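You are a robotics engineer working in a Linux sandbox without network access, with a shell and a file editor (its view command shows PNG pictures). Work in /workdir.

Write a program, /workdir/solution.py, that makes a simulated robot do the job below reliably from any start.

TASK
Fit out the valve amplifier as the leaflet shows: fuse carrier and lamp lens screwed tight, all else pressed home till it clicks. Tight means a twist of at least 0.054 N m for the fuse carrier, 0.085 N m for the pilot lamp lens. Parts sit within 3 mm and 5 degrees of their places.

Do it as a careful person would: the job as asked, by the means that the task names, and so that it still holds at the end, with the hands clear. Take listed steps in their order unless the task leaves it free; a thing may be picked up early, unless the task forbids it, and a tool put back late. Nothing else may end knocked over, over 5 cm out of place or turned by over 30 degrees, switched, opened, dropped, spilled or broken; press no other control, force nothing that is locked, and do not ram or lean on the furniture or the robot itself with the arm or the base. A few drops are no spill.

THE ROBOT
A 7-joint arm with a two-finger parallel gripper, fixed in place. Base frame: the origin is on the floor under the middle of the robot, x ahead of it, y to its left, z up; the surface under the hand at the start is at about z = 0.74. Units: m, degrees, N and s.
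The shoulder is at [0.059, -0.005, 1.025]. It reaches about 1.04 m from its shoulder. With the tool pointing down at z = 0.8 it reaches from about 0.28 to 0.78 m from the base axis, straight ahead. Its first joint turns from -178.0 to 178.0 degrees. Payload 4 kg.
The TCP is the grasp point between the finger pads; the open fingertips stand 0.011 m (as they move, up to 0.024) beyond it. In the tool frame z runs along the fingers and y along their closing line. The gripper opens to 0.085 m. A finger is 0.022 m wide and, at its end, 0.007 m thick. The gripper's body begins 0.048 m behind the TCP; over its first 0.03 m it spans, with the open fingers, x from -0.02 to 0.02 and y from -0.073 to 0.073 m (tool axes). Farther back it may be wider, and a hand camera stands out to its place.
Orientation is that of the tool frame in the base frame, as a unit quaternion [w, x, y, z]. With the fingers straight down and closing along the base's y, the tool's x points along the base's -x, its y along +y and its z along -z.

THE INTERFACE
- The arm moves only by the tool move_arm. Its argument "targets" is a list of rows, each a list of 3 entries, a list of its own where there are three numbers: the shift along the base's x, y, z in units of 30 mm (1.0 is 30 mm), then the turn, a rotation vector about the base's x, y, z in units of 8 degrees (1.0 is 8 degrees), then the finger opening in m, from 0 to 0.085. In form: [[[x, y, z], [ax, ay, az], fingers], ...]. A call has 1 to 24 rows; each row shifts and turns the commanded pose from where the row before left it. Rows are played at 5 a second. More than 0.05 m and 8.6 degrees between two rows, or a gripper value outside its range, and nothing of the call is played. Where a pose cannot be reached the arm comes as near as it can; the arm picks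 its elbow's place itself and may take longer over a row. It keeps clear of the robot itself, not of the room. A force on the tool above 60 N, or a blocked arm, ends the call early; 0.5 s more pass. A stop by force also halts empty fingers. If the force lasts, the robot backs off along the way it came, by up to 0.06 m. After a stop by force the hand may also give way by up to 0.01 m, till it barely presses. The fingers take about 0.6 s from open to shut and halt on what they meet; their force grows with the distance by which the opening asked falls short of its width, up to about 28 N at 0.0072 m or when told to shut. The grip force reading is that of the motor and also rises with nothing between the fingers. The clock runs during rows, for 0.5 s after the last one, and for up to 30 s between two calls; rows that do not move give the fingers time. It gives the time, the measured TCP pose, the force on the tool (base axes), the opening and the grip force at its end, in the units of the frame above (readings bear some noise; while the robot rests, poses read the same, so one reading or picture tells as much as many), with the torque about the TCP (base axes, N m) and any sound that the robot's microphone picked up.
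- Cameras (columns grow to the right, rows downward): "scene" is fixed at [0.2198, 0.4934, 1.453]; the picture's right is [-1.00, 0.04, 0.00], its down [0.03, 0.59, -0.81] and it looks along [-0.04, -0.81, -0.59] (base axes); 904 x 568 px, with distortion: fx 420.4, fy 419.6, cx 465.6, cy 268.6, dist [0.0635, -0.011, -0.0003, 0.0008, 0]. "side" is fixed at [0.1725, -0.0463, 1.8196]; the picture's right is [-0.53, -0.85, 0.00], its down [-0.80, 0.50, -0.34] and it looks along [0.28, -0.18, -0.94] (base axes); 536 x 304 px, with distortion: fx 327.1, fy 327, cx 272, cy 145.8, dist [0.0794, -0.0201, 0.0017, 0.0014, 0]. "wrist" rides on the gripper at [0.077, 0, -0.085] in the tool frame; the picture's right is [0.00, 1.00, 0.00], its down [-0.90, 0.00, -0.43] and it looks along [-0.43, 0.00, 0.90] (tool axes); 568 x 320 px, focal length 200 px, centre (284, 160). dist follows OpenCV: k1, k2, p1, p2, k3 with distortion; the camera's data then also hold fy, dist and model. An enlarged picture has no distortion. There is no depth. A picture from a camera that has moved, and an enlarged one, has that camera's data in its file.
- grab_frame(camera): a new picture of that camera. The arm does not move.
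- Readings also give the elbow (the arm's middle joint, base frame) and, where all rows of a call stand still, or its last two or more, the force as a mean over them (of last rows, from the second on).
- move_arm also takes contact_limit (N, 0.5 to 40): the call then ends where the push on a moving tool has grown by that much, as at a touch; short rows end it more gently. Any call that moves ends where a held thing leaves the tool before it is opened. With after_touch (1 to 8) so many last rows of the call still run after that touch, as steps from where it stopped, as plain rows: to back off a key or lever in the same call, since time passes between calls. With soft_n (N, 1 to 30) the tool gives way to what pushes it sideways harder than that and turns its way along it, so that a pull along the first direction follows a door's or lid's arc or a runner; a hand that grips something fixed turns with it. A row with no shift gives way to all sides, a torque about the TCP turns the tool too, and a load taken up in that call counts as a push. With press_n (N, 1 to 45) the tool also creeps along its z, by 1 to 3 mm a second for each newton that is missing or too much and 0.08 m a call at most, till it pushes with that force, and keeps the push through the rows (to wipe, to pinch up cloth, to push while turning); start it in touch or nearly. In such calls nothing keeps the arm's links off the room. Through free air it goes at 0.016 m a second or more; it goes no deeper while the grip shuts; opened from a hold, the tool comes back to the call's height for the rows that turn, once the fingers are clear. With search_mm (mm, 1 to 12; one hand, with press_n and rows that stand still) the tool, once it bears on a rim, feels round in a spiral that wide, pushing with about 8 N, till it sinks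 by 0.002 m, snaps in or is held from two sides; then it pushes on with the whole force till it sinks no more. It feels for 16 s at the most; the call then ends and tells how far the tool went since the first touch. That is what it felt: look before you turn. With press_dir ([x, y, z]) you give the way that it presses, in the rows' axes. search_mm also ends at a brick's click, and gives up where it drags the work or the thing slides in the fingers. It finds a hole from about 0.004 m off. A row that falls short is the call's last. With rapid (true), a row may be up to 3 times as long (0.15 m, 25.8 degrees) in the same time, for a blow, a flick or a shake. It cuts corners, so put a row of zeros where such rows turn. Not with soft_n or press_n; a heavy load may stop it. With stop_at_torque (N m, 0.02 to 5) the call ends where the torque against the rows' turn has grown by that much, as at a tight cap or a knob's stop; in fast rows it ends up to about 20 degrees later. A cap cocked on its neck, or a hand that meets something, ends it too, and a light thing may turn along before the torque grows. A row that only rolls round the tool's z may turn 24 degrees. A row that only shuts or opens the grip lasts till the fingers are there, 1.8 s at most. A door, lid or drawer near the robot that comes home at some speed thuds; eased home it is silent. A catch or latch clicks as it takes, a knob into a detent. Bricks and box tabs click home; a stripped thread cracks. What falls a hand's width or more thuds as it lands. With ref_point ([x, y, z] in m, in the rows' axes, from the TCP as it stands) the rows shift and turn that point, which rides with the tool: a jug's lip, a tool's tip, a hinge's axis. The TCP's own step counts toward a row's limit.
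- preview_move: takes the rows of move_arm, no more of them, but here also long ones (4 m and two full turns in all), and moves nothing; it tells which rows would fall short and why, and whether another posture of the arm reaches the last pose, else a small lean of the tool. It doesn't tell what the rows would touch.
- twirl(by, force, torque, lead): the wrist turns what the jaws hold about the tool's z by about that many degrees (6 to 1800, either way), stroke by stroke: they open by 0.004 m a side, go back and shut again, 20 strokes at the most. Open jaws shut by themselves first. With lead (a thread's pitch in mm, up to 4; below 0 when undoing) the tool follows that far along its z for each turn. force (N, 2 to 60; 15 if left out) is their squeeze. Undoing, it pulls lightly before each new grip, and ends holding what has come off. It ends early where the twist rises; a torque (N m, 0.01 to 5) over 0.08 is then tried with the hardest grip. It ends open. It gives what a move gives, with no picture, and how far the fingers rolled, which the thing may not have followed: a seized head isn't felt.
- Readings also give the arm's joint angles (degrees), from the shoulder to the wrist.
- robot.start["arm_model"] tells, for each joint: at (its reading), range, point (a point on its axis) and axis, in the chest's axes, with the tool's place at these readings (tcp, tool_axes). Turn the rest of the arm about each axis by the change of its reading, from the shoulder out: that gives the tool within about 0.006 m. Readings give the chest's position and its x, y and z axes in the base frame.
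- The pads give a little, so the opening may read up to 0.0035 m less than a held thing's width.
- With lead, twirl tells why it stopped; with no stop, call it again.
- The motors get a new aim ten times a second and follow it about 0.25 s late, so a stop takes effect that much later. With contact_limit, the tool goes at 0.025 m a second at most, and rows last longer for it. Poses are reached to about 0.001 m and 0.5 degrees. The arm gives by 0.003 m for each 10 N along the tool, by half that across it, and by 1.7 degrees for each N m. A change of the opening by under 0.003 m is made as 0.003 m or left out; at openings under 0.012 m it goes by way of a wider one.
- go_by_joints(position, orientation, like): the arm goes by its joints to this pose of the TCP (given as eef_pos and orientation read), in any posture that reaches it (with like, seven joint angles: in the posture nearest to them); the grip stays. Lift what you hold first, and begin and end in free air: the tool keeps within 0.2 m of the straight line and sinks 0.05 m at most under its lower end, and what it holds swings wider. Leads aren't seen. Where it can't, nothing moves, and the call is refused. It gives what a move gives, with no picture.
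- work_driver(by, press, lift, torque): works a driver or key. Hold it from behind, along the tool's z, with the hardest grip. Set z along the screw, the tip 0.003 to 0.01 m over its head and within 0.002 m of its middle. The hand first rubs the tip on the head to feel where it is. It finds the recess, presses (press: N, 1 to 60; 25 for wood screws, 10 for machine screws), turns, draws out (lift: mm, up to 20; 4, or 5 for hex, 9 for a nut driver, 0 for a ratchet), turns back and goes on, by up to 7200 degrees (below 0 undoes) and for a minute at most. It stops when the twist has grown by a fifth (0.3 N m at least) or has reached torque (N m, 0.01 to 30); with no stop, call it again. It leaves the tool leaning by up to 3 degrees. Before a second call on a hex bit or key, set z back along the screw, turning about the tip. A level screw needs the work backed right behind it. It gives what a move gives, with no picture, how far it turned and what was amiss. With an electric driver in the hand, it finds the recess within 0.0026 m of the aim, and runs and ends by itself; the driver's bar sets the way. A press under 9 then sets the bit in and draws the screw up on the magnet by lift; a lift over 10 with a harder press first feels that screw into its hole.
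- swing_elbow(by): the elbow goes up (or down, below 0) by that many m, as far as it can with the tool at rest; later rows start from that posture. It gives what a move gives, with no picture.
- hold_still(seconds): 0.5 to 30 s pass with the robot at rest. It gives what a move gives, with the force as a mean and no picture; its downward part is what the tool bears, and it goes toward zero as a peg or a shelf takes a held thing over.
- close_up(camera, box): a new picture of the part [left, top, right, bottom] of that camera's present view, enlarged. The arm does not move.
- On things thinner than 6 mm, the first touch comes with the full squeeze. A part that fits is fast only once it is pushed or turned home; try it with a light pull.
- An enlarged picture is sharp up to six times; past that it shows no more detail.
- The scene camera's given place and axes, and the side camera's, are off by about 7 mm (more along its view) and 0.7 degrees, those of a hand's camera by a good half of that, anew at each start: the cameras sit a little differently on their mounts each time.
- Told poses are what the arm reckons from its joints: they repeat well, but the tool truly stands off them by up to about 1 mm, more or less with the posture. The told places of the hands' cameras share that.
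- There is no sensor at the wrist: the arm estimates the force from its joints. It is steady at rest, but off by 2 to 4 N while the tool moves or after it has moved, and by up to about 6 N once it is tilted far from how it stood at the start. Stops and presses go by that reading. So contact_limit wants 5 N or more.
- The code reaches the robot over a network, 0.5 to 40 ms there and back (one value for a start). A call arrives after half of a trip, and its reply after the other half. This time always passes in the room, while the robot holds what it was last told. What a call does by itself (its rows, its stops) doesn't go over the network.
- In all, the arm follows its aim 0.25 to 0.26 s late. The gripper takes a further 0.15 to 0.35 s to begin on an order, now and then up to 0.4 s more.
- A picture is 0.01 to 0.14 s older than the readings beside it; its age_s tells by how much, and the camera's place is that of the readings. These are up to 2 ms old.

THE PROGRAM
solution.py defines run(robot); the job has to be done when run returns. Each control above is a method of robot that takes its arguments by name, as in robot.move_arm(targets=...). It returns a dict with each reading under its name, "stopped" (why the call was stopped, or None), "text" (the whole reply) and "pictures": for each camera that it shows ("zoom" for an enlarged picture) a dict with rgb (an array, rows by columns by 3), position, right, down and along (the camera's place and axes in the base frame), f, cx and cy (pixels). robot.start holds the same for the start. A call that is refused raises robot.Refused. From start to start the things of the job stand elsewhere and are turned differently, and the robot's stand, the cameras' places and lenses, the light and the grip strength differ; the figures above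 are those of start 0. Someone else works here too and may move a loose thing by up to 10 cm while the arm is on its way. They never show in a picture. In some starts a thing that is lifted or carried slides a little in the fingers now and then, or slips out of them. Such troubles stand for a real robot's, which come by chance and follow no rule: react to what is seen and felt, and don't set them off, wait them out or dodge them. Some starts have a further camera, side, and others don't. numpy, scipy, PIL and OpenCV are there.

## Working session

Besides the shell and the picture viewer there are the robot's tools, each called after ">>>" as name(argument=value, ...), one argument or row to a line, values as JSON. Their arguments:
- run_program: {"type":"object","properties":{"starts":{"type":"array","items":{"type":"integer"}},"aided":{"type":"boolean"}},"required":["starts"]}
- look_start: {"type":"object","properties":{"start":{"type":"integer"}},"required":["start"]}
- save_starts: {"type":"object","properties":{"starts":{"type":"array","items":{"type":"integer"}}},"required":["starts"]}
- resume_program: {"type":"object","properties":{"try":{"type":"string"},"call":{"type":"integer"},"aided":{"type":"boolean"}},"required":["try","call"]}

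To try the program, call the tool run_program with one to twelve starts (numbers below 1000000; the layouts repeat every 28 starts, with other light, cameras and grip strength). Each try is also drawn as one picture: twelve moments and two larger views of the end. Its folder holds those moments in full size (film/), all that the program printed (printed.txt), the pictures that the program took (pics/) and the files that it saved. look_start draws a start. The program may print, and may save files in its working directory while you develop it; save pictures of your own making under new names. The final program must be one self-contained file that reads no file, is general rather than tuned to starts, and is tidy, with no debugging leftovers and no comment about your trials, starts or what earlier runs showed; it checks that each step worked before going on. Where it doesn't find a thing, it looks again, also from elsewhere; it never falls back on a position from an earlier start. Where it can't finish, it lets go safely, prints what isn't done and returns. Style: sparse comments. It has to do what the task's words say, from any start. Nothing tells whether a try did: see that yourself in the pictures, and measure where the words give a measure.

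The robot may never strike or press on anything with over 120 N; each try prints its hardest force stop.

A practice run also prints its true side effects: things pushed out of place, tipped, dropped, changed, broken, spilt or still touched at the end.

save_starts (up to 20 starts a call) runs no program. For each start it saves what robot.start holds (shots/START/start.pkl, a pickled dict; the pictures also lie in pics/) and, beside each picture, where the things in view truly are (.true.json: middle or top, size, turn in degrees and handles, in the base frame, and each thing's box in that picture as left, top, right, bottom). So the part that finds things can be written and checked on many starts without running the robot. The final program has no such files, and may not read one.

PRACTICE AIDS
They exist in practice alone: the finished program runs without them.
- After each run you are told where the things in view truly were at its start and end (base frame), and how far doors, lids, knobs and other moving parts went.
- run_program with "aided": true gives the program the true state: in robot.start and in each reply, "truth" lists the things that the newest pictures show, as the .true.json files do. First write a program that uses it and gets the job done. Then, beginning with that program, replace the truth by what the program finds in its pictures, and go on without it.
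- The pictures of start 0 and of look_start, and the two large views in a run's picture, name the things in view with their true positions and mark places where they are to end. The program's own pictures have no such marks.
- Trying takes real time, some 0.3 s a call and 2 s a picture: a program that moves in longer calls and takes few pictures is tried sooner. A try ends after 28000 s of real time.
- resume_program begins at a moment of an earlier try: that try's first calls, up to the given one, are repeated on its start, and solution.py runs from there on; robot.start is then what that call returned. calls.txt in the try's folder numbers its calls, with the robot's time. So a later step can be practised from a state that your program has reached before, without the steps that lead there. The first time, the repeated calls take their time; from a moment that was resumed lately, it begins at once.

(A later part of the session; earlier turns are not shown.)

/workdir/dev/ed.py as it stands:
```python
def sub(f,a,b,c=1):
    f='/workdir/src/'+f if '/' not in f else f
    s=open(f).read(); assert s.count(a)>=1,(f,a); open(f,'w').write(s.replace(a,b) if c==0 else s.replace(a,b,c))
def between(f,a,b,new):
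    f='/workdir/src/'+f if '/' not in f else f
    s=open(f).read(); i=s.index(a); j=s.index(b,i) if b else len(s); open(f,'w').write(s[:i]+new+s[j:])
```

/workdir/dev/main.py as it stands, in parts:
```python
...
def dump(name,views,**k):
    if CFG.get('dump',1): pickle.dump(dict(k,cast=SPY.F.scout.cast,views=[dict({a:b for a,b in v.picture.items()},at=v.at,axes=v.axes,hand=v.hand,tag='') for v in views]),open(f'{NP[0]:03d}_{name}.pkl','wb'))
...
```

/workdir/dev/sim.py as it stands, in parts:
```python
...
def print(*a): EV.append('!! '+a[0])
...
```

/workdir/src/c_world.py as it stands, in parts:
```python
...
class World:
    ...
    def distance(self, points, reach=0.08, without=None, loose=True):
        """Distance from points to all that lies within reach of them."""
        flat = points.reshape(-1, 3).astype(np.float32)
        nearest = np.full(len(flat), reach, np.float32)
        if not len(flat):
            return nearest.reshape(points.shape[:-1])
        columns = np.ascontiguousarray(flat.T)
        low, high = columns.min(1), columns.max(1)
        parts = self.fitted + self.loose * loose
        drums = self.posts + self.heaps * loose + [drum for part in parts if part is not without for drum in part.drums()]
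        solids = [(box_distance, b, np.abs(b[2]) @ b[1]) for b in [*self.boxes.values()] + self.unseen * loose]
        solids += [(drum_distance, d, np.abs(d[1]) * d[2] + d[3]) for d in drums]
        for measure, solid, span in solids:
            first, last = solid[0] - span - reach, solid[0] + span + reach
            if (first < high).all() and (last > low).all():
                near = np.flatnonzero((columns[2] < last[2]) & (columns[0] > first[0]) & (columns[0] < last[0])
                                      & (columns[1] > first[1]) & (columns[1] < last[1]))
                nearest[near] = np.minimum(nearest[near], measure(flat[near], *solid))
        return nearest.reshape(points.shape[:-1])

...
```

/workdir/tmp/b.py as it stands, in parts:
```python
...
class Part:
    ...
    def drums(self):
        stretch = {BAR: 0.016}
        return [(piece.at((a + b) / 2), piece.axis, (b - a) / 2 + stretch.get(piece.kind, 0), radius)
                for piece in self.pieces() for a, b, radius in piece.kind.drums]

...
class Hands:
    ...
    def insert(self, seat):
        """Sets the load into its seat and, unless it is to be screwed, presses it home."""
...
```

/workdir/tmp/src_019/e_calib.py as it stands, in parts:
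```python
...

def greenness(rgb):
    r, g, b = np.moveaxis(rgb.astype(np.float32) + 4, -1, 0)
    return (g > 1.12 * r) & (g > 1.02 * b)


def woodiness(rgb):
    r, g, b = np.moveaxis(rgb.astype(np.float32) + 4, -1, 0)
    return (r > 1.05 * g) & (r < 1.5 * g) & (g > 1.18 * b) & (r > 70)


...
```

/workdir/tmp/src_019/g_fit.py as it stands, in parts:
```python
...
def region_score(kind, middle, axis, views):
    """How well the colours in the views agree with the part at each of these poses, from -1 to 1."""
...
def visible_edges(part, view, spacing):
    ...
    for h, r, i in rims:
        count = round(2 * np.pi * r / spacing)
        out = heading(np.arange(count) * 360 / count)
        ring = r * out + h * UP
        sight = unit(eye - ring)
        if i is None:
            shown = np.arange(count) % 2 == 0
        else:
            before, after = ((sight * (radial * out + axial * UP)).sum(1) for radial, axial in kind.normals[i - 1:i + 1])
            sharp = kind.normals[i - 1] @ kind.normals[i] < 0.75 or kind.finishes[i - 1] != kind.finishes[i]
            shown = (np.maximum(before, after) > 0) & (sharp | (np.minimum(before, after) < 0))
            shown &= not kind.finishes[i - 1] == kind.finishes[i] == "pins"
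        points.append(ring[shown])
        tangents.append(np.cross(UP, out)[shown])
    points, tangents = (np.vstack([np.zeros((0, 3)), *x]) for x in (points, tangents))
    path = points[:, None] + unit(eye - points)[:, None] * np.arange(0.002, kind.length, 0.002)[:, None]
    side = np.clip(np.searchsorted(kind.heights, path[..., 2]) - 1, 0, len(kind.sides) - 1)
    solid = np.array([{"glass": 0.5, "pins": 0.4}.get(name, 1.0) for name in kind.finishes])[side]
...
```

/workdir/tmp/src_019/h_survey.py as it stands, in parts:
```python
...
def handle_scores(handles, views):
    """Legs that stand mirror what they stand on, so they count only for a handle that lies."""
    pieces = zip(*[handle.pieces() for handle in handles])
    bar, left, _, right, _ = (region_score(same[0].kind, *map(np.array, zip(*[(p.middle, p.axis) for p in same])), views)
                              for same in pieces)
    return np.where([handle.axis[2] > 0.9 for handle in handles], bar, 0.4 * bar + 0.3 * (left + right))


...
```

```bash
cd /workdir && sed -i 's/s.t=0$/s.t=0; s.gw=0.001/' dev/sim.py && python3 - <<'EOF'
import sys; sys.path.insert(0,'dev')
from ed import *
between('e_calib.py','def greenness','def woodiness','')
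sub('c_world.py','''        drums = self.posts + self.heaps * loose + [drum for part in parts if part is not without for drum in part.drums()]
''','''        drums = self.posts + self.heaps * loose + [d for part in parts if part is not without for d in part.drums()]
''')
sub('g_fit.py','''            before, after = ((sight * (radial * out + axial * UP)).sum(1) for radial, axial in kind.normals[i - 1:i + 1])
''','''            before, after = ((sight * (normal[0] * out + normal[1] * UP)).sum(1) for normal in kind.normals[i - 1:][:2])
''')
sub('h_survey.py','''    bar, left, _, right, _ = (region_score(same[0].kind, *map(np.array, zip(*[(p.middle, p.axis) for p in same])), views)
                              for same in pieces)
''','''    bar, left, _, right, _ = (region_score(same[0].kind, np.array([piece.middle for piece in same]),
                                           np.array([piece.axis for piece in same]), views) for same in pieces)
''')
EOF
python3 dev/build.py; awk 'length>120{print FILENAME": "FNR": "length}' solution.py; python3 -c "import solution"; cp solution.py tmp/solution_025.py; timeout 500 python3 dev/sim.py '[(4,12,5),(6,6,7)]' -q
```

```text
== 4 12 5 open 2 cpu 66 motion 1720
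    !! pilot bulb, PILOT: no grasp suits the pilot bulb 
    !! pilot bulb, PILOT: no grasp suits the pilot bulb 
    !! pilot bulb, PILOT: no grasp suits the pilot bulb 
    !! pilot bulb, PILOT: no grasp suits the pilot bulb 
    !! pilot bulb, PILOT: no grasp suits the pilot bulb 
    !! pilot bulb, PILOT: no grasp suits the pilot bulb 
    !! pilot bulb, PILOT: no grasp suits the pilot bulb 
    !! pilot bulb, PILOT: no grasp suits the pilot bulb 
    !! pilot bulb, PILOT: no grasp suits the pilot bulb 
== 6 6 7 open 2 cpu 63 motion 1919
    !! pilot bulb, PILOT: no grasp suits the pilot bulb 
    !! pilot bulb, PILOT: no grasp suits the pilot bulb 
    !! pilot bulb, PILOT: no grasp suits the pilot bulb 
    !! pilot bulb, PILOT: no grasp suits the pilot bulb 
    !! pilot bulb, PILOT: no grasp suits the pilot bulb 
    !! pilot bulb, PILOT: no grasp suits the pilot bulb 
    !! pilot bulb, PILOT: no grasp suits the pilot bulb 
    !! pilot bulb, PILOT: no grasp suits the pilot bulb 
    !! pilot bulb, PILOT: no grasp suits the pilot bulb 
```

>>> run_program(
  starts=[26,27,76,79,80,85,86,88,98,101,102,106],
)

```text
start 26: the program ran to its end; ended at 1570 s after 792 calls; force stops 0; side effects: none; picture: runs/025_start26/film.png
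truly, at the start (base frame, m): valve shield middle [0.77, 0.061, 0.754], turned -157.0 degrees; small valve middle [0.847, -0.062, 0.79], turned -135.0 degrees; valve shield middle [0.697, -0.033, 0.754], turned 22.0 degrees; small valve middle [0.8, -0.109, 0.79], turned -135.0 degrees; fluted knob middle [0.349, -0.442, 0.763], turned -147.0 degrees; valve shield middle [0.637, -0.047, 0.754], turned -55.0 degrees; black-based power valve middle [0.897, -0.112, 0.797], turned -135.0 degrees; black-based power valve middle [0.665, -0.148, 0.77], turned -50.0 degrees; small valve middle [0.754, -0.156, 0.79], turned -135.0 degrees; brown-based rectifier valve middle [0.854, -0.307, 0.773], turned 143.0 degrees; fuse carrier middle [0.434, -0.488, 0.763], turned -124.0 degrees; pilot bulb middle [0.334, -0.646, 0.788], turned -135.0 degrees; fluted knob middle [0.31, -0.409, 0.749], turned 56.0 degrees; pilot lamp lens middle [0.243, -0.486, 0.755], turned 149.0 degrees; fluted knob middle [0.364, -0.381, 0.749], turned -36.0 degrees; fluted knob middle [0.172, -0.576, 0.75], turned -92.0 degrees
truly, at the end (base frame, m): valve shield middle [0.619, -0.365, 0.834], turned 155.0 degrees; small valve middle [0.619, -0.365, 0.833], turned -165.0 degrees; valve shield middle [0.692, -0.292, 0.834], turned 134.0 degrees; small valve middle [0.656, -0.329, 0.833], turned -151.0 degrees; fluted knob middle [0.58, -0.32, 0.816], turned -109.0 degrees; valve shield middle [0.656, -0.329, 0.834], turned 146.0 degrees; black-based power valve middle [0.579, -0.411, 0.838], turned -180.0 degrees; black-based power valve middle [0.532, -0.458, 0.838], turned -158.0 degrees; small valve middle [0.692, -0.292, 0.833], turned -150.0 degrees; brown-based rectifier valve middle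 [0.617, -0.477, 0.845], turned -92.0 degrees; fuse carrier middle [0.578, -0.517, 0.804], turned -10.0 degrees; fluted knob middle [0.614, -0.286, 0.816], turned 86.0 degrees; pilot lamp lens middle [0.479, -0.421, 0.819], turned 172.0 degrees; fluted knob middle [0.546, -0.353, 0.816], turned -21.0 degrees; fluted knob middle [0.512, -0.387, 0.816], turned -51.0 degrees; fluted knob middle [0.648, -0.252, 0.816], turned -6.0 degrees
valve shield, ECC83 3: the valve shield slipped out

start 27: the program ran to its end; ended at 1341 s after 679 calls; force stops 0; side effects: none; picture: runs/025_start27/film.png
truly, at the start (base frame, m): valve shield middle [0.614, -0.055, 0.754], turned 79.0 degrees; small valve middle [0.776, -0.062, 0.79], turned -135.0 degrees; valve shield middle [0.67, -0.013, 0.762], turned 102.0 degrees; small valve middle [0.73, -0.109, 0.79], turned -135.0 degrees; fluted knob middle [0.267, -0.414, 0.749], turned -133.0 degrees; valve shield middle [0.645, 0.04, 0.754], turned 157.0 degrees; black-based power valve middle [0.826, -0.112, 0.797], turned -135.0 degrees; black-based power valve middle [0.544, -0.138, 0.763], turned 144.0 degrees; small valve middle [0.683, -0.156, 0.79], turned -135.0 degrees; brown-based rectifier valve middle [0.781, -0.296, 0.772], turned 55.0 degrees; fuse carrier middle [0.256, -0.736, 0.749], turned 106.0 degrees; pilot bulb middle [0.264, -0.646, 0.788], turned -135.0 degrees; fluted knob middle [0.199, -0.438, 0.749], turned 83.0 degrees; pilot lamp lens middle [0.124, -0.604, 0.755], turned 61.0 degrees; fluted knob middle [0.295, -0.439, 0.763], turned -57.0 degrees; fluted knob middle [0.142, -0.5, 0.749], turned -79.0 degrees
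truly, at the end (base frame, m): valve shield middle [0.548, -0.365, 0.834], turned -102.0 degrees; small valve middle [0.548, -0.365, 0.833], turned -165.0 degrees; valve shield middle [0.622, -0.292, 0.834], turned 124.0 degrees; small valve middle [0.585, -0.329, 0.833], turned -151.0 degrees; fluted knob middle [0.509, -0.319, 0.816], turned -104.0 degrees; valve shield middle [0.585, -0.329, 0.834], turned 136.0 degrees; black-based power valve middle [0.508, -0.411, 0.838], turned -165.0 degrees; black-based power valve middle [0.461, -0.457, 0.838], turned 138.0 degrees; small valve middle [0.622, -0.292, 0.833], turned -151.0 degrees; brown-based rectifier valve middle [0.546, -0.477, 0.845], turned -158.0 degrees; fuse carrier middle [0.507, -0.517, 0.804], turned 51.0 degrees; fluted knob middle [0.543, -0.285, 0.816], turned 128.0 degrees; pilot lamp lens middle [0.408, -0.42, 0.819], turned 128.0 degrees; fluted knob middle [0.475, -0.353, 0.816], turned -41.0 degrees; fluted knob middle [0.441, -0.387, 0.816], turned -49.0 degrees; fluted knob middle [0.577, -0.252, 0.816], turned 22.0 degrees

start 76: the program ran to its end; ended at 277 s after 145 calls; force stops 0; side effects: none; picture: runs/025_start76/film.png
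truly, at the start (base frame, m): valve shield middle [0.549, -0.132, 0.762], turned 161.0 degrees; small valve middle [0.741, -0.098, 0.79], turned -135.0 degrees; valve shield middle [0.716, 0.011, 0.754], turned -48.0 degrees; small valve middle [0.694, -0.144, 0.79], turned -135.0 degrees; fluted knob middle [0.283, -0.489, 0.763], turned -127.0 degrees; valve shield middle [0.619, -0.059, 0.754], turned -115.0 degrees; black-based power valve middle [0.791, -0.147, 0.797], turned -135.0 degrees; black-based power valve middle [0.767, -0.338, 0.769], turned 112.0 degrees; small valve middle [0.648, -0.191, 0.79], turned -135.0 degrees; brown-based rectifier valve middle [0.662, -0.276, 0.772], turned -105.0 degrees; fuse carrier middle [0.424, -0.646, 0.763], turned -28.0 degrees; pilot bulb middle [0.228, -0.681, 0.788], turned -135.0 degrees; fluted knob middle [0.153, -0.499, 0.749], turned 11.0 degrees; pilot lamp lens middle [0.086, -0.639, 0.755], turned 37.0 degrees; fluted knob middle [0.223, -0.449, 0.751], turned 15.0 degrees; fluted knob middle [0.194, -0.438, 0.749], turned 57.0 degrees
truly, at the end (base frame, m): valve shield middle [0.549, -0.132, 0.762], turned 161.0 degrees; small valve middle [0.741, -0.098, 0.79], turned -135.0 degrees; valve shield middle [0.716, 0.011, 0.754], turned -48.0 degrees; small valve middle [0.694, -0.144, 0.79], turned -135.0 degrees; fluted knob middle [0.283, -0.489, 0.763], turned -127.0 degrees; valve shield middle [0.619, -0.059, 0.754], turned -115.0 degrees; black-based power valve middle [0.791, -0.147, 0.797], turned -135.0 degrees; black-based power valve middle [0.767, -0.338, 0.769], turned 112.0 degrees; small valve middle [0.648, -0.191, 0.79], turned -135.0 degrees; brown-based rectifier valve middle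 [0.662, -0.276, 0.772], turned -105.0 degrees; fuse carrier middle [0.429, 0.009, 0.75], turned 66.0 degrees; pilot bulb middle [0.373, -0.456, 0.814], turned -121.0 degrees; fluted knob middle [0.153, -0.499, 0.749], turned 11.0 degrees; pilot lamp lens middle [0.086, -0.639, 0.755], turned 37.0 degrees; fluted knob middle [0.223, -0.449, 0.751], turned 15.0 degrees; fluted knob middle [0.194, -0.438, 0.749], turned 57.0 degrees
looked over
power valve, left 6V6: the bench cannot be looked over
power valve, left 6V6: the bench cannot be looked over
power valve, left 6V6: the bench cannot be looked over
power valve, left 6V6: the bench cannot be looked over
power valve, left 6V6: the bench cannot be looked over
power valve, left 6V6: the bench cannot be looked over
power valve, left 6V6: the bench cannot be looked over
power valve, left 6V6: the bench cannot be looked over
power valve, right 6V6: the bench cannot be looked over
power valve, right 6V6: the bench cannot be looked over
power valve, right 6V6: the bench cannot be looked over
power valve, right 6V6: the bench cannot be looked over
power valve, right 6V6: the bench cannot be looked over
power valve, right 6V6: the bench cannot be looked over
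power valve, right 6V6: the bench cannot be looked over
power valve, right 6V6: the bench cannot be looked over
power valve, right 6V6: the bench cannot be looked over
handle, left grommets: the bench cannot be looked over
handle, left grommets: the bench cannot be looked over
handle, left grommets: the bench cannot be looked over
handle, left grommets: the bench cannot be looked over
handle, left grommets: the bench cannot be looked over
handle, left grommets: the bench cannot be looked over
handle, left grommets: the bench cannot be looked over
handle, left grommets: the bench cannot be looked over
handle, left grommets: the bench cannot be looked over
handle, right grommets: the bench cannot be looked over
handle, right grommets: the bench cannot be looked over
handle, right grommets: the bench cannot be looked over
handle, right grommets: the bench cannot be looked over
handle, right grommets: the bench cannot be looked over
handle, right grommets: the bench cannot be looked over
handle, right grommets: the bench cannot be looked over
handle, right grommets: the bench cannot be looked over
handle, right grommets: the bench cannot be looked over
not done: fuse carrier, FUSE
not done: lamp lens, PILOT
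not done: cream knob, dial 1
not done: black knob, dial 2
not done: black knob, dial 3
not done: black knob, dial 4
not done: cream knob, dial 5
not done: small valve, ECC83 1
not done: small valve, ECC83 2
not done: small valve, ECC83 3
not done: valve shield, ECC83 1
not done: valve shield, ECC83 2
not done: valve shield, ECC83 3
not done: rectifier, 5Y3
not done: power valve, left 6V6
not done: power valve, right 6V6
not done: handle, left grommets
not done: handle, right grommets

start 79: the program ran to its end; ended at 1509 s after 733 calls; force stops 0; side effects: none; picture: runs/025_start79/film.png
truly, at the start (base frame, m): valve shield middle [0.66, 0.012, 0.754], turned 129.0 degrees; small valve middle [0.812, -0.027, 0.79], turned -135.0 degrees; valve shield middle [0.72, 0.106, 0.754], turned 91.0 degrees; small valve middle [0.765, -0.074, 0.79], turned -135.0 degrees; fluted knob middle [0.37, -0.438, 0.763], turned 138.0 degrees; valve shield middle [0.718, -0.026, 0.784], turned -135.0 degrees; black-based power valve middle [0.73, -0.196, 0.77], turned -47.0 degrees; black-based power valve middle [0.642, -0.086, 0.77], turned 15.0 degrees; small valve middle [0.718, -0.12, 0.79], turned -135.0 degrees; brown-based rectifier valve middle [0.815, -0.123, 0.804], turned -135.0 degrees; fuse carrier middle [0.243, -0.651, 0.749], turned -81.0 degrees; pilot bulb middle [0.299, -0.61, 0.788], turned -135.0 degrees; fluted knob middle [0.168, -0.462, 0.749], turned -72.0 degrees; pilot lamp lens middle [0.214, -0.525, 0.769], turned -135.0 degrees; fluted knob middle [0.344, -0.321, 0.749], turned -111.0 degrees; fluted knob middle [0.166, -0.581, 0.749], turned 42.0 degrees
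truly, at the end (base frame, m): valve shield middle [0.583, -0.33, 0.834], turned -104.0 degrees; small valve middle [0.583, -0.33, 0.833], turned -153.0 degrees; valve shield middle [0.62, -0.293, 0.834], turned 134.0 degrees; small valve middle [0.657, -0.257, 0.833], turned -165.0 degrees; fluted knob middle [0.511, -0.318, 0.816], turned -178.0 degrees; valve shield middle [0.657, -0.257, 0.834], turned -165.0 degrees; black-based power valve middle [0.497, -0.422, 0.838], turned -121.0 degrees; black-based power valve middle [0.544, -0.375, 0.838], turned -127.0 degrees; small valve middle [0.62, -0.293, 0.833], turned -151.0 degrees; brown-based rectifier valve middle [0.582, -0.442, 0.845], turned -165.0 degrees; fuse carrier middle [0.542, -0.481, 0.804], turned 3.0 degrees; fluted knob middle [0.545, -0.284, 0.816], turned -26.0 degrees; pilot lamp lens middle [0.443, -0.385, 0.819], turned -98.0 degrees; fluted knob middle [0.579, -0.25, 0.816], turned -96.0 degrees; fluted knob middle [0.477, -0.352, 0.816], turned 73.0 degrees; fluted knob middle [0.613, -0.216, 0.816], turned -89.0 degrees

start 80: the program ran to its end; ended at 1700 s after 825 calls; force stops 0; side effects: none; picture: runs/025_start80/film.png
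truly, at the start (base frame, m): valve shield middle [0.756, 0.098, 0.754], turned -137.0 degrees; small valve middle [0.812, -0.027, 0.79], turned -135.0 degrees; valve shield middle [0.623, -0.047, 0.754], turned 30.0 degrees; small valve middle [0.765, -0.074, 0.79], turned -135.0 degrees; fluted knob middle [0.18, -0.585, 0.749], turned 135.0 degrees; valve shield middle [0.659, 0.059, 0.754], turned 5.0 degrees; black-based power valve middle [0.841, -0.269, 0.769], turned 40.0 degrees; black-based power valve middle [0.711, -0.182, 0.769], turned -150.0 degrees; small valve middle [0.718, -0.12, 0.79], turned -135.0 degrees; brown-based rectifier valve middle [0.815, -0.123, 0.804], turned -135.0 degrees; fuse carrier middle [0.478, -0.587, 0.763], turned -38.0 degrees; pilot bulb middle [0.299, -0.61, 0.788], turned -135.0 degrees; fluted knob middle [0.197, -0.438, 0.749], turned -148.0 degrees; pilot lamp lens middle [0.223, -0.403, 0.755], turned -151.0 degrees; fluted knob middle [0.354, -0.324, 0.749], turned 84.0 degrees; fluted knob middle [0.284, -0.336, 0.749], turned 121.0 degrees
truly, at the end (base frame, m): valve shield middle [0.657, -0.257, 0.834], turned 87.0 degrees; small valve middle [0.583, -0.33, 0.833], turned -165.0 degrees; valve shield middle [0.583, -0.33, 0.834], turned 138.0 degrees; small valve middle [0.62, -0.293, 0.833], turned -165.0 degrees; fluted knob middle [0.511, -0.318, 0.816], turned -148.0 degrees; valve shield middle [0.62, -0.293, 0.834], turned 118.0 degrees; black-based power valve middle [0.543, -0.375, 0.838], turned -160.0 degrees; black-based power valve middle [0.497, -0.422, 0.838], turned -174.0 degrees; small valve middle [0.657, -0.257, 0.833], turned -151.0 degrees; brown-based rectifier valve middle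 [0.582, -0.443, 0.845], turned -164.0 degrees; fuse carrier middle [0.542, -0.482, 0.804], turned 52.0 degrees; fluted knob middle [0.579, -0.25, 0.816], turned -101.0 degrees; pilot lamp lens middle [0.443, -0.385, 0.819], turned -114.0 degrees; fluted knob middle [0.545, -0.284, 0.816], turned 98.0 degrees; fluted knob middle [0.612, -0.216, 0.816], turned 167.0 degrees; fluted knob middle [0.477, -0.352, 0.816], turned -152.0 degrees
fuse carrier, FUSE: a fuse carrier seems to have been moved

start 85: the program ran to its end; ended at 1388 s after 691 calls; force stops 0; side effects: none; picture: runs/025_start85/film.png
truly, at the start (base frame, m): valve shield middle [0.728, 0.081, 0.754], turned -147.0 degrees; small valve middle [0.812, -0.027, 0.79], turned -135.0 degrees; valve shield middle [0.764, 0.021, 0.784], turned -135.0 degrees; small valve middle [0.765, -0.074, 0.79], turned -135.0 degrees; fluted knob middle [0.16, -0.467, 0.749], turned -43.0 degrees; valve shield middle [0.55, 0.016, 0.754], turned 139.0 degrees; black-based power valve middle [0.954, -0.08, 0.755], turned 29.0 degrees; black-based power valve middle [0.676, -0.141, 0.77], turned 132.0 degrees; small valve middle [0.718, -0.12, 0.79], turned -135.0 degrees; brown-based rectifier valve middle [0.571, -0.069, 0.758], turned 153.0 degrees; fuse carrier middle [0.342, -0.653, 0.778], turned -135.0 degrees; pilot bulb middle [0.299, -0.61, 0.788], turned -135.0 degrees; fluted knob middle [0.239, -0.419, 0.749], turned -71.0 degrees; pilot lamp lens middle [0.344, -0.426, 0.769], turned 41.0 degrees; fluted knob middle [0.264, -0.394, 0.75], turned 14.0 degrees; fluted knob middle [0.33, -0.337, 0.749], turned -35.0 degrees
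truly, at the end (base frame, m): valve shield middle [0.62, -0.294, 0.834], turned -146.0 degrees; small valve middle [0.583, -0.33, 0.833], turned -165.0 degrees; valve shield middle [0.657, -0.257, 0.834], turned -165.0 degrees; small valve middle [0.62, -0.294, 0.833], turned -165.0 degrees; fluted knob middle [0.578, -0.25, 0.816], turned 1.0 degrees; valve shield middle [0.583, -0.33, 0.834], turned -55.0 degrees; black-based power valve middle [0.497, -0.422, 0.838], turned 50.0 degrees; black-based power valve middle [0.544, -0.376, 0.838], turned 70.0 degrees; small valve middle [0.657, -0.257, 0.833], turned -150.0 degrees; brown-based rectifier valve middle [0.582, -0.443, 0.845], turned 108.0 degrees; fuse carrier middle [0.542, -0.482, 0.804], turned -116.0 degrees; fluted knob middle [0.545, -0.284, 0.816], turned 4.0 degrees; pilot lamp lens middle [0.443, -0.386, 0.819], turned 50.0 degrees; fluted knob middle [0.511, -0.318, 0.816], turned 157.0 degrees; fluted knob middle [0.612, -0.217, 0.816], turned -4.0 degrees; fluted knob middle [0.477, -0.352, 0.816], turned -73.0 degrees

start 86: the program ran to its end; ended at 1454 s after 706 calls; force stops 0; side effects: none; picture: runs/025_start86/film.png
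truly, at the start (base frame, m): valve shield middle [0.214, 0.6, 0.784], turned -45.0 degrees; small valve middle [0.168, 0.741, 0.79], turned -45.0 degrees; valve shield middle [0.146, 0.531, 0.754], turned -89.0 degrees; small valve middle [0.215, 0.694, 0.79], turned -45.0 degrees; fluted knob middle [0.493, 0.243, 0.749], turned 156.0 degrees; valve shield middle [0.046, 0.644, 0.754], turned 104.0 degrees; black-based power valve middle [0.218, 0.791, 0.797], turned -45.0 degrees; black-based power valve middle [0.351, 0.673, 0.77], turned -133.0 degrees; small valve middle [0.262, 0.648, 0.79], turned -45.0 degrees; brown-based rectifier valve middle [0.264, 0.744, 0.804], turned -45.0 degrees; fuse carrier middle [0.77, 0.146, 0.749], turned -136.0 degrees; pilot bulb middle [0.752, 0.228, 0.788], turned -45.0 degrees; fluted knob middle [0.7, 0.075, 0.749], turned 46.0 degrees; pilot lamp lens middle [0.593, 0.129, 0.755], turned 89.0 degrees; fluted knob middle [0.55, 0.191, 0.749], turned -68.0 degrees; fluted knob middle [0.547, 0.272, 0.763], turned -109.0 degrees
truly, at the end (base frame, m): valve shield middle [0.398, 0.586, 0.834], turned -60.0 degrees; small valve middle [0.472, 0.512, 0.833], turned -76.0 degrees; valve shield middle [0.435, 0.549, 0.834], turned -48.0 degrees; small valve middle [0.398, 0.586, 0.833], turned -61.0 degrees; fluted knob middle [0.392, 0.508, 0.816], turned -175.0 degrees; valve shield middle [0.472, 0.513, 0.834], turned -128.0 degrees; black-based power valve middle [0.517, 0.473, 0.838], turned -89.0 degrees; black-based power valve middle [0.563, 0.426, 0.838], turned -88.0 degrees; small valve middle [0.435, 0.549, 0.833], turned -61.0 degrees; brown-based rectifier valve middle [0.583, 0.511, 0.845], turned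 -75.0 degrees; fuse carrier middle [0.623, 0.471, 0.804], turned 106.0 degrees; fluted knob middle [0.46, 0.44, 0.816], turned 91.0 degrees; pilot lamp lens middle [0.527, 0.373, 0.819], turned 126.0 degrees; fluted knob middle [0.426, 0.474, 0.816], turned -38.0 degrees; fluted knob middle [0.494, 0.406, 0.816], turned -109.0 degrees; fluted knob middle [0.358, 0.542, 0.816], turned 1.0 degrees

start 88: the program ran to its end; ended at 1513 s after 735 calls; force stops 0; side effects: none; picture: runs/025_start88/film.png
truly, at the start (base frame, m): valve shield middle [0.621, 0.023, 0.754], turned 120.0 degrees; small valve middle [0.812, -0.027, 0.79], turned -135.0 degrees; valve shield middle [0.67, 0.061, 0.754], turned 113.0 degrees; small valve middle [0.765, -0.074, 0.79], turned -135.0 degrees; fluted knob middle [0.206, -0.467, 0.749], turned -15.0 degrees; valve shield middle [0.642, -0.009, 0.754], turned 107.0 degrees; black-based power valve middle [1.002, -0.078, 0.755], turned 158.0 degrees; black-based power valve middle [0.677, -0.154, 0.77], turned 140.0 degrees; small valve middle [0.718, -0.12, 0.79], turned -135.0 degrees; brown-based rectifier valve middle [0.815, -0.123, 0.804], turned -135.0 degrees; fuse carrier middle [0.336, -0.743, 0.749], turned -110.0 degrees; pilot bulb middle [0.299, -0.61, 0.788], turned -135.0 degrees; fluted knob middle [0.276, -0.393, 0.749], turned -42.0 degrees; pilot lamp lens middle [0.197, -0.6, 0.755], turned -1.0 degrees; fluted knob middle [0.15, -0.549, 0.749], turned 152.0 degrees; fluted knob middle [0.346, -0.416, 0.763], turned 70.0 degrees
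truly, at the end (base frame, m): valve shield middle [0.62, -0.294, 0.834], turned 110.0 degrees; small valve middle [0.583, -0.33, 0.833], turned -165.0 degrees; valve shield middle [0.657, -0.257, 0.834], turned -116.0 degrees; small valve middle [0.62, -0.294, 0.833], turned -165.0 degrees; fluted knob middle [0.544, -0.284, 0.816], turned 30.0 degrees; valve shield middle [0.583, -0.33, 0.834], turned -42.0 degrees; black-based power valve middle [0.544, -0.375, 0.838], turned -36.0 degrees; black-based power valve middle [0.497, -0.422, 0.837], turned 170.0 degrees; small valve middle [0.657, -0.257, 0.833], turned -151.0 degrees; brown-based rectifier valve middle [0.582, -0.442, 0.845], turned -164.0 degrees; fuse carrier middle [0.542, -0.482, 0.804], turned -1.0 degrees; fluted knob middle [0.578, -0.25, 0.816], turned -13.0 degrees; pilot lamp lens middle [0.443, -0.386, 0.819], turned 65.0 degrees; fluted knob middle [0.511, -0.318, 0.816], turned -117.0 degrees; fluted knob middle [0.477, -0.352, 0.816], turned 56.0 degrees; fluted knob middle [0.612, -0.217, 0.816], turned 33.0 degrees
cream knob, dial 5: a cream knob seems to have been moved

start 98: the program ran to its end; ended at 1420 s after 700 calls; force stops 0; side effects: none; picture: runs/025_start98/film.png
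truly, at the start (base frame, m): valve shield middle [0.625, -0.048, 0.754], turned -46.0 degrees; small valve middle [0.741, -0.098, 0.79], turned -135.0 degrees; valve shield middle [0.574, -0.081, 0.754], turned 84.0 degrees; small valve middle [0.694, -0.144, 0.79], turned -135.0 degrees; fluted knob middle [0.278, -0.513, 0.763], turned 133.0 degrees; valve shield middle [0.67, 0.008, 0.754], turned 88.0 degrees; black-based power valve middle [0.872, -0.135, 0.755], turned 45.0 degrees; black-based power valve middle [0.561, -0.16, 0.768], turned 61.0 degrees; small valve middle [0.648, -0.191, 0.79], turned -135.0 degrees; brown-based rectifier valve middle [0.744, -0.194, 0.804], turned -135.0 degrees; fuse carrier middle [0.258, -0.817, 0.749], turned 144.0 degrees; pilot bulb middle [0.228, -0.681, 0.788], turned -135.0 degrees; fluted knob middle [0.111, -0.493, 0.749], turned 38.0 degrees; pilot lamp lens middle [0.081, -0.545, 0.755], turned 121.0 degrees; fluted knob middle [0.177, -0.465, 0.749], turned 128.0 degrees; fluted knob middle [0.205, -0.412, 0.749], turned 65.0 degrees
truly, at the end (base frame, m): valve shield middle [0.513, -0.401, 0.834], turned 168.0 degrees; small valve middle [0.513, -0.401, 0.833], turned -165.0 degrees; valve shield middle [0.549, -0.364, 0.834], turned -62.0 degrees; small valve middle [0.549, -0.364, 0.833], turned -153.0 degrees; fluted knob middle [0.44, -0.389, 0.816], turned 148.0 degrees; valve shield middle [0.586, -0.328, 0.834], turned -134.0 degrees; black-based power valve middle [0.426, -0.493, 0.838], turned -126.0 degrees; black-based power valve middle [0.473, -0.446, 0.838], turned 140.0 degrees; small valve middle [0.586, -0.328, 0.833], turned -150.0 degrees; brown-based rectifier valve middle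 [0.511, -0.513, 0.845], turned -165.0 degrees; fuse carrier middle [0.472, -0.552, 0.804], turned 5.0 degrees; fluted knob middle [0.474, -0.355, 0.816], turned 84.0 degrees; pilot lamp lens middle [0.373, -0.456, 0.819], turned 156.0 degrees; fluted knob middle [0.508, -0.321, 0.816], turned 173.0 degrees; fluted knob middle [0.542, -0.287, 0.816], turned 111.0 degrees; fluted knob middle [0.406, -0.423, 0.816], turned 54.0 degrees

start 101: the program ran to its end; ended at 1317 s after 654 calls; force stops 0; side effects: none; picture: runs/025_start101/film.png
truly, at the start (base frame, m): valve shield middle [0.734, -0.013, 0.761], turned 100.0 degrees; small valve middle [0.847, -0.062, 0.79], turned -135.0 degrees; valve shield middle [0.655, -0.026, 0.754], turned -174.0 degrees; small valve middle [0.8, -0.109, 0.79], turned -135.0 degrees; fluted knob middle [0.412, -0.484, 0.763], turned -135.0 degrees; valve shield middle [0.722, 0.053, 0.754], turned 60.0 degrees; black-based power valve middle [0.848, -0.29, 0.769], turned -103.0 degrees; black-based power valve middle [0.803, -0.205, 0.797], turned -135.0 degrees; small valve middle [0.754, -0.156, 0.79], turned -135.0 degrees; brown-based rectifier valve middle [0.637, -0.158, 0.772], turned -58.0 degrees; fuse carrier middle [0.377, -0.688, 0.778], turned -135.0 degrees; pilot bulb middle [0.334, -0.646, 0.788], turned -135.0 degrees; fluted knob middle [0.22, -0.523, 0.749], turned -150.0 degrees; pilot lamp lens middle [0.192, -0.558, 0.755], turned 37.0 degrees; fluted knob middle [0.333, -0.425, 0.749], turned 64.0 degrees; fluted knob middle [0.354, -0.352, 0.749], turned 88.0 degrees
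truly, at the end (base frame, m): valve shield middle [0.656, -0.329, 0.834], turned 121.0 degrees; small valve middle [0.619, -0.366, 0.833], turned -165.0 degrees; valve shield middle [0.692, -0.292, 0.834], turned 117.0 degrees; small valve middle [0.655, -0.329, 0.833], turned -151.0 degrees; fluted knob middle [0.546, -0.354, 0.816], turned -75.0 degrees; valve shield middle [0.619, -0.366, 0.834], turned 121.0 degrees; black-based power valve middle [0.532, -0.457, 0.838], turned 172.0 degrees; black-based power valve middle [0.579, -0.411, 0.838], turned -165.0 degrees; small valve middle [0.692, -0.292, 0.833], turned -151.0 degrees; brown-based rectifier valve middle [0.618, -0.477, 0.845], turned -126.0 degrees; fuse carrier middle [0.578, -0.517, 0.804], turned -115.0 degrees; fluted knob middle [0.614, -0.286, 0.816], turned -105.0 degrees; pilot lamp lens middle [0.479, -0.421, 0.819], turned 59.0 degrees; fluted knob middle [0.58, -0.32, 0.816], turned 79.0 degrees; fluted knob middle [0.512, -0.388, 0.816], turned 88.0 degrees; fluted knob middle [0.648, -0.252, 0.816], turned 57.0 degrees

start 102: the program ran to its end; ended at 1485 s after 735 calls; force stops 0; side effects: none; picture: runs/025_start102/film.png
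truly, at the start (base frame, m): valve shield middle [0.671, -0.144, 0.784], turned -135.0 degrees; small valve middle [0.812, -0.098, 0.79], turned -135.0 degrees; valve shield middle [0.641, -0.074, 0.754], turned 68.0 degrees; small valve middle [0.765, -0.144, 0.79], turned -135.0 degrees; fluted knob middle [0.301, -0.379, 0.749], turned -168.0 degrees; valve shield middle [0.697, -0.035, 0.754], turned 151.0 degrees; black-based power valve middle [0.861, -0.147, 0.797], turned -135.0 degrees; black-based power valve middle [0.794, -0.31, 0.77], turned -84.0 degrees; small valve middle [0.718, -0.191, 0.79], turned -135.0 degrees; brown-based rectifier valve middle [0.815, -0.194, 0.804], turned -135.0 degrees; fuse carrier middle [0.236, -0.686, 0.756], turned -20.0 degrees; pilot bulb middle [0.299, -0.681, 0.788], turned -135.0 degrees; fluted knob middle [0.238, -0.516, 0.749], turned 179.0 degrees; pilot lamp lens middle [0.118, -0.576, 0.755], turned -71.0 degrees; fluted knob middle [0.18, -0.54, 0.749], turned 55.0 degrees; fluted knob middle [0.197, -0.664, 0.749], turned 115.0 degrees
truly, at the end (base frame, m): valve shield middle [0.657, -0.327, 0.834], turned -150.0 degrees; small valve middle [0.583, -0.401, 0.833], turned -165.0 degrees; valve shield middle [0.583, -0.401, 0.834], turned 88.0 degrees; small valve middle [0.62, -0.364, 0.833], turned -151.0 degrees; fluted knob middle [0.545, -0.355, 0.816], turned -138.0 degrees; valve shield middle [0.62, -0.364, 0.834], turned -151.0 degrees; black-based power valve middle [0.544, -0.446, 0.838], turned -179.0 degrees; black-based power valve middle [0.497, -0.492, 0.838], turned 68.0 degrees; small valve middle [0.657, -0.327, 0.833], turned -151.0 degrees; brown-based rectifier valve middle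 [0.582, -0.513, 0.845], turned -165.0 degrees; fuse carrier middle [0.542, -0.552, 0.804], turned 107.0 degrees; fluted knob middle [0.511, -0.389, 0.816], turned -164.0 degrees; pilot lamp lens middle [0.443, -0.456, 0.819], turned -36.0 degrees; fluted knob middle [0.579, -0.321, 0.816], turned 99.0 degrees; fluted knob middle [0.477, -0.423, 0.816], turned 175.0 degrees; fluted knob middle [0.613, -0.287, 0.816], turned 142.0 degrees
cream knob, dial 5: a cream knob seems to have been moved

start 106: the program ran to its end; ended at 1742 s after 877 calls; force stops 0; side effects: none; picture: runs/025_start106/film.png
truly, at the start (base frame, m): valve shield middle [0.706, -0.037, 0.784], turned -135.0 degrees; small valve middle [0.847, 0.008, 0.79], turned -135.0 degrees; valve shield middle [0.774, 0.109, 0.754], turned 116.0 degrees; small valve middle [0.8, -0.038, 0.79], turned -135.0 degrees; fluted knob middle [0.33, -0.27, 0.749], turned -6.0 degrees; valve shield middle [0.638, 0.021, 0.754], turned 23.0 degrees; black-based power valve middle [0.969, 0.044, 0.755], turned -87.0 degrees; black-based power valve middle [0.803, -0.134, 0.797], turned -135.0 degrees; small valve middle [0.754, -0.085, 0.79], turned -135.0 degrees; brown-based rectifier valve middle [0.645, -0.082, 0.773], turned -118.0 degrees; fuse carrier middle [0.541, -0.556, 0.763], turned -104.0 degrees; pilot bulb middle [0.334, -0.575, 0.788], turned -135.0 degrees; fluted knob middle [0.293, -0.333, 0.749], turned 86.0 degrees; pilot lamp lens middle [0.418, -0.326, 0.769], turned -145.0 degrees; fluted knob middle [0.193, -0.525, 0.749], turned -17.0 degrees; fluted knob middle [0.158, -0.457, 0.749], turned 71.0 degrees
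truly, at the end (base frame, m): valve shield middle [0.692, -0.221, 0.834], turned -149.0 degrees; small valve middle [0.619, -0.295, 0.833], turned -165.0 degrees; valve shield middle [0.619, -0.295, 0.834], turned 95.0 degrees; small valve middle [0.655, -0.258, 0.833], turned -165.0 degrees; fluted knob middle [0.58, -0.249, 0.816], turned 9.0 degrees; valve shield middle [0.656, -0.258, 0.834], turned 124.0 degrees; black-based power valve middle [0.532, -0.386, 0.838], turned -49.0 degrees; black-based power valve middle [0.579, -0.34, 0.838], turned -150.0 degrees; small valve middle [0.692, -0.221, 0.833], turned -150.0 degrees; brown-based rectifier valve middle [0.617, -0.406, 0.845], turned -90.0 degrees; fuse carrier middle [0.577, -0.446, 0.804], turned 76.0 degrees; fluted knob middle [0.614, -0.215, 0.816], turned 131.0 degrees; pilot lamp lens middle [0.479, -0.35, 0.819], turned -140.0 degrees; fluted knob middle [0.546, -0.282, 0.816], turned 74.0 degrees; fluted knob middle [0.512, -0.316, 0.816], turned 121.0 degrees; fluted knob middle [0.648, -0.181, 0.816], turned 154.0 degrees
cream knob, dial 1: a cream knob seems to have been moved
cream knob, dial 5: a cream knob is not where it was
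valve shield, ECC83 1: a valve shield is not where it was
```

```bash
cd /workdir && head -14 runs/025_start76/printed.txt | cut -c1-200; tail -12 runs/025_start76/calls.txt | cut -c1-420; ls runs/025_start76/pics | tail -5; ls runs/025_start76/film
```

```text
fuse carrier, FUSE: a fuse carrier seems to have been moved
fuse carrier, FUSE: a fuse carrier is not where it was
fuse carrier, FUSE: the bench cannot be looked over
fuse carrier, FUSE: the bench cannot be looked over
fuse carrier, FUSE: the bench cannot be looked over
fuse carrier, FUSE: the bench cannot be looked over
fuse carrier, FUSE: the bench cannot be looked over
fuse carrier, FUSE: the bench cannot be looked over
fuse carrier, FUSE: the bench cannot be looked over
lamp lens, PILOT: the bench cannot be looked over
lamp lens, PILOT: the bench cannot be looked over
lamp lens, PILOT: the bench cannot be looked over
lamp lens, PILOT: the bench cannot be looked over
lamp lens, PILOT: the bench cannot be looked over
134 258.5 s move_arm
135 258.5 s close_up
136 262.8 s move_arm
137 262.9 s close_up
138 266.4 s move_arm
139 266.5 s close_up
140 268.9 s move_arm
141 268.9 s close_up
142 270.0 s swing_elbow
143 275.4 s move_arm
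144 277.1 s move_arm
145 277.1 s close_up
168_zoom.png
170_zoom.json
170_zoom.png
175_zoom.json
175_zoom.png
00_0s.png
01_17s.png
02_35s.png
03_59s.png
04_78s.png
05_98s.png
06_113s.png
07_147s.png
08_173s.png
09_207s.png
10_246s.png
11_277s.png
```

View /workdir/runs/025_start76/film.png

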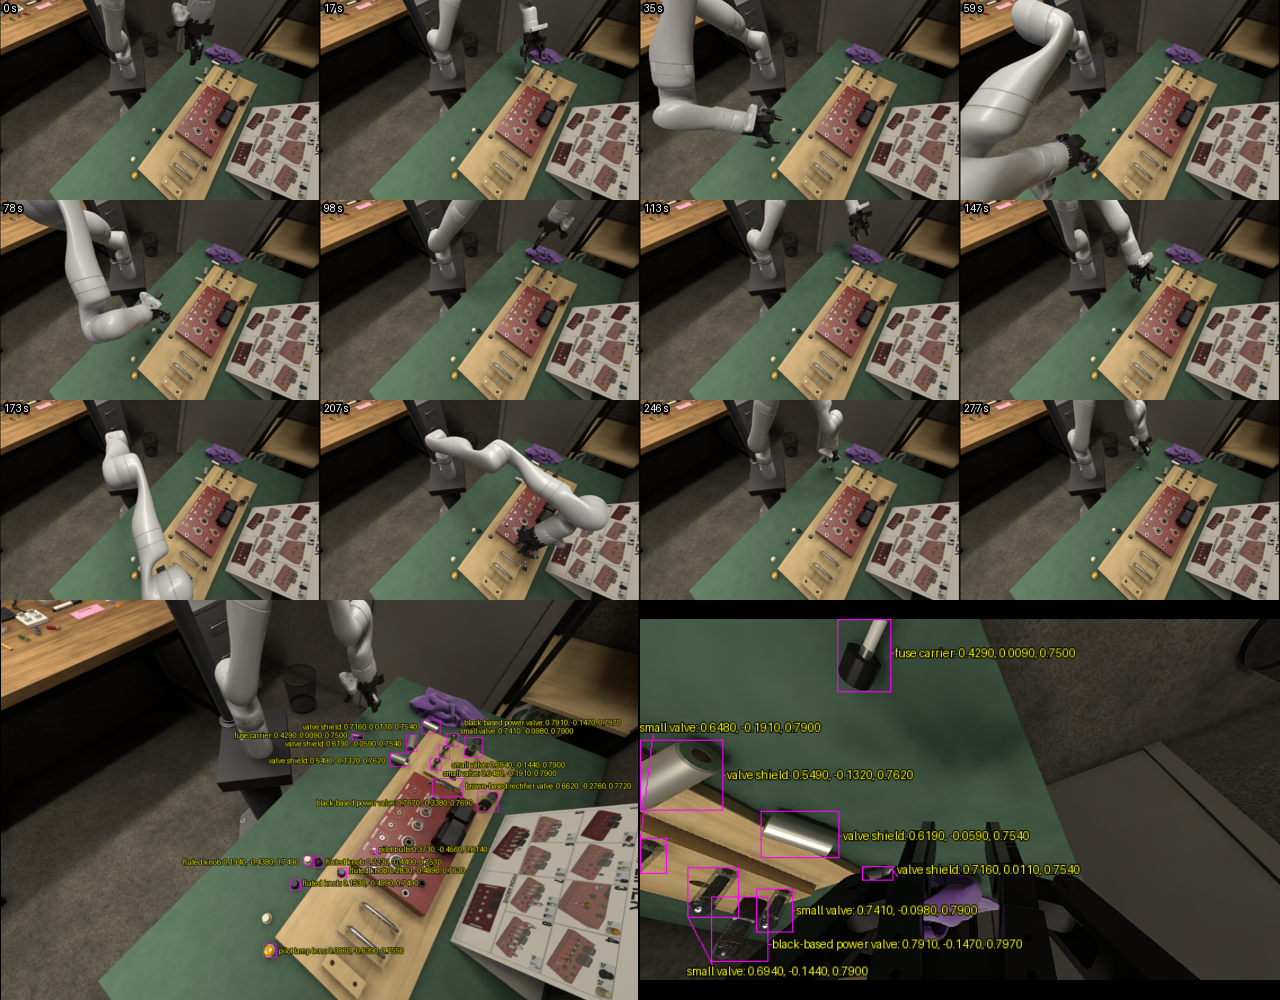

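```bash
cd /workdir && cat > solution.py <<'EOF'
import pickle
def run(robot):
    r=robot.hold_still(seconds=0.5)
    print(r['text'])
    pickle.dump({k:v for k,v in r.items() if k!='pictures'},open('state.pkl','wb'))
EOF
```

```text
(no output)
```

>>> resume_program(
  try="025_start76",
  call=144,
)

```text
start 76: the program ran to its end; ended at 278 s after 1 calls; force stops 0; side effects: none; picture: runs/026_start76/film.png
truly, at the start (base frame, m): valve shield middle [0.549, -0.132, 0.762], turned 161.0 degrees; small valve middle [0.741, -0.098, 0.79], turned -135.0 degrees; valve shield middle [0.716, 0.011, 0.754], turned -48.0 degrees; small valve middle [0.694, -0.144, 0.79], turned -135.0 degrees; fluted knob middle [0.283, -0.489, 0.763], turned -127.0 degrees; valve shield middle [0.619, -0.059, 0.754], turned -115.0 degrees; black-based power valve middle [0.791, -0.147, 0.797], turned -135.0 degrees; black-based power valve middle [0.767, -0.338, 0.769], turned 112.0 degrees; small valve middle [0.648, -0.191, 0.79], turned -135.0 degrees; brown-based rectifier valve middle [0.662, -0.276, 0.772], turned -105.0 degrees; fuse carrier middle [0.424, -0.646, 0.763], turned -28.0 degrees; pilot bulb middle [0.228, -0.681, 0.788], turned -135.0 degrees; fluted knob middle [0.153, -0.499, 0.749], turned 11.0 degrees; pilot lamp lens middle [0.086, -0.639, 0.755], turned 37.0 degrees; fluted knob middle [0.223, -0.449, 0.751], turned 15.0 degrees; fluted knob middle [0.194, -0.438, 0.749], turned 57.0 degrees
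truly, at the end (base frame, m): valve shield middle [0.549, -0.132, 0.762], turned 161.0 degrees; small valve middle [0.741, -0.098, 0.79], turned -135.0 degrees; valve shield middle [0.716, 0.011, 0.754], turned -48.0 degrees; small valve middle [0.694, -0.144, 0.79], turned -135.0 degrees; fluted knob middle [0.283, -0.489, 0.763], turned -127.0 degrees; valve shield middle [0.619, -0.059, 0.754], turned -115.0 degrees; black-based power valve middle [0.791, -0.147, 0.797], turned -135.0 degrees; black-based power valve middle [0.767, -0.338, 0.769], turned 112.0 degrees; small valve middle [0.648, -0.191, 0.79], turned -135.0 degrees; brown-based rectifier valve middle [0.662, -0.276, 0.772], turned -105.0 degrees; fuse carrier middle [0.429, 0.009, 0.75], turned 66.0 degrees; pilot bulb middle [0.373, -0.456, 0.814], turned -121.0 degrees; fluted knob middle [0.153, -0.499, 0.749], turned 11.0 degrees; pilot lamp lens middle [0.086, -0.639, 0.755], turned 37.0 degrees; fluted knob middle [0.223, -0.449, 0.751], turned 15.0 degrees; fluted knob middle [0.194, -0.438, 0.749], turned 57.0 degrees
time: 278.1
eef_pos: [0.4883, 0.0764, 0.8357]
orientation: [0.171, -0.129, 0.976, 0.025]
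force: [-0.1, 0.3, -0.9]
mean force: [-0.09, 0.34, -0.93]
ft_torque: [-0.07, 0.24, 0.04]
width: 0.0299
grasp_force: 0.1
joint angles: [21.4, 26.0, 17.4, 126.8, -52.3, 13.4, -122.3]
elbow: [0.2359, 0.0629, 1.402]
chest position: [-0.0001, -0.0001, 1.0248]
chest axes: [[1.0, 0.0, 0.0], [0.0, 1.0, 0.0], [0.0, 0.0, 1.0]]
```

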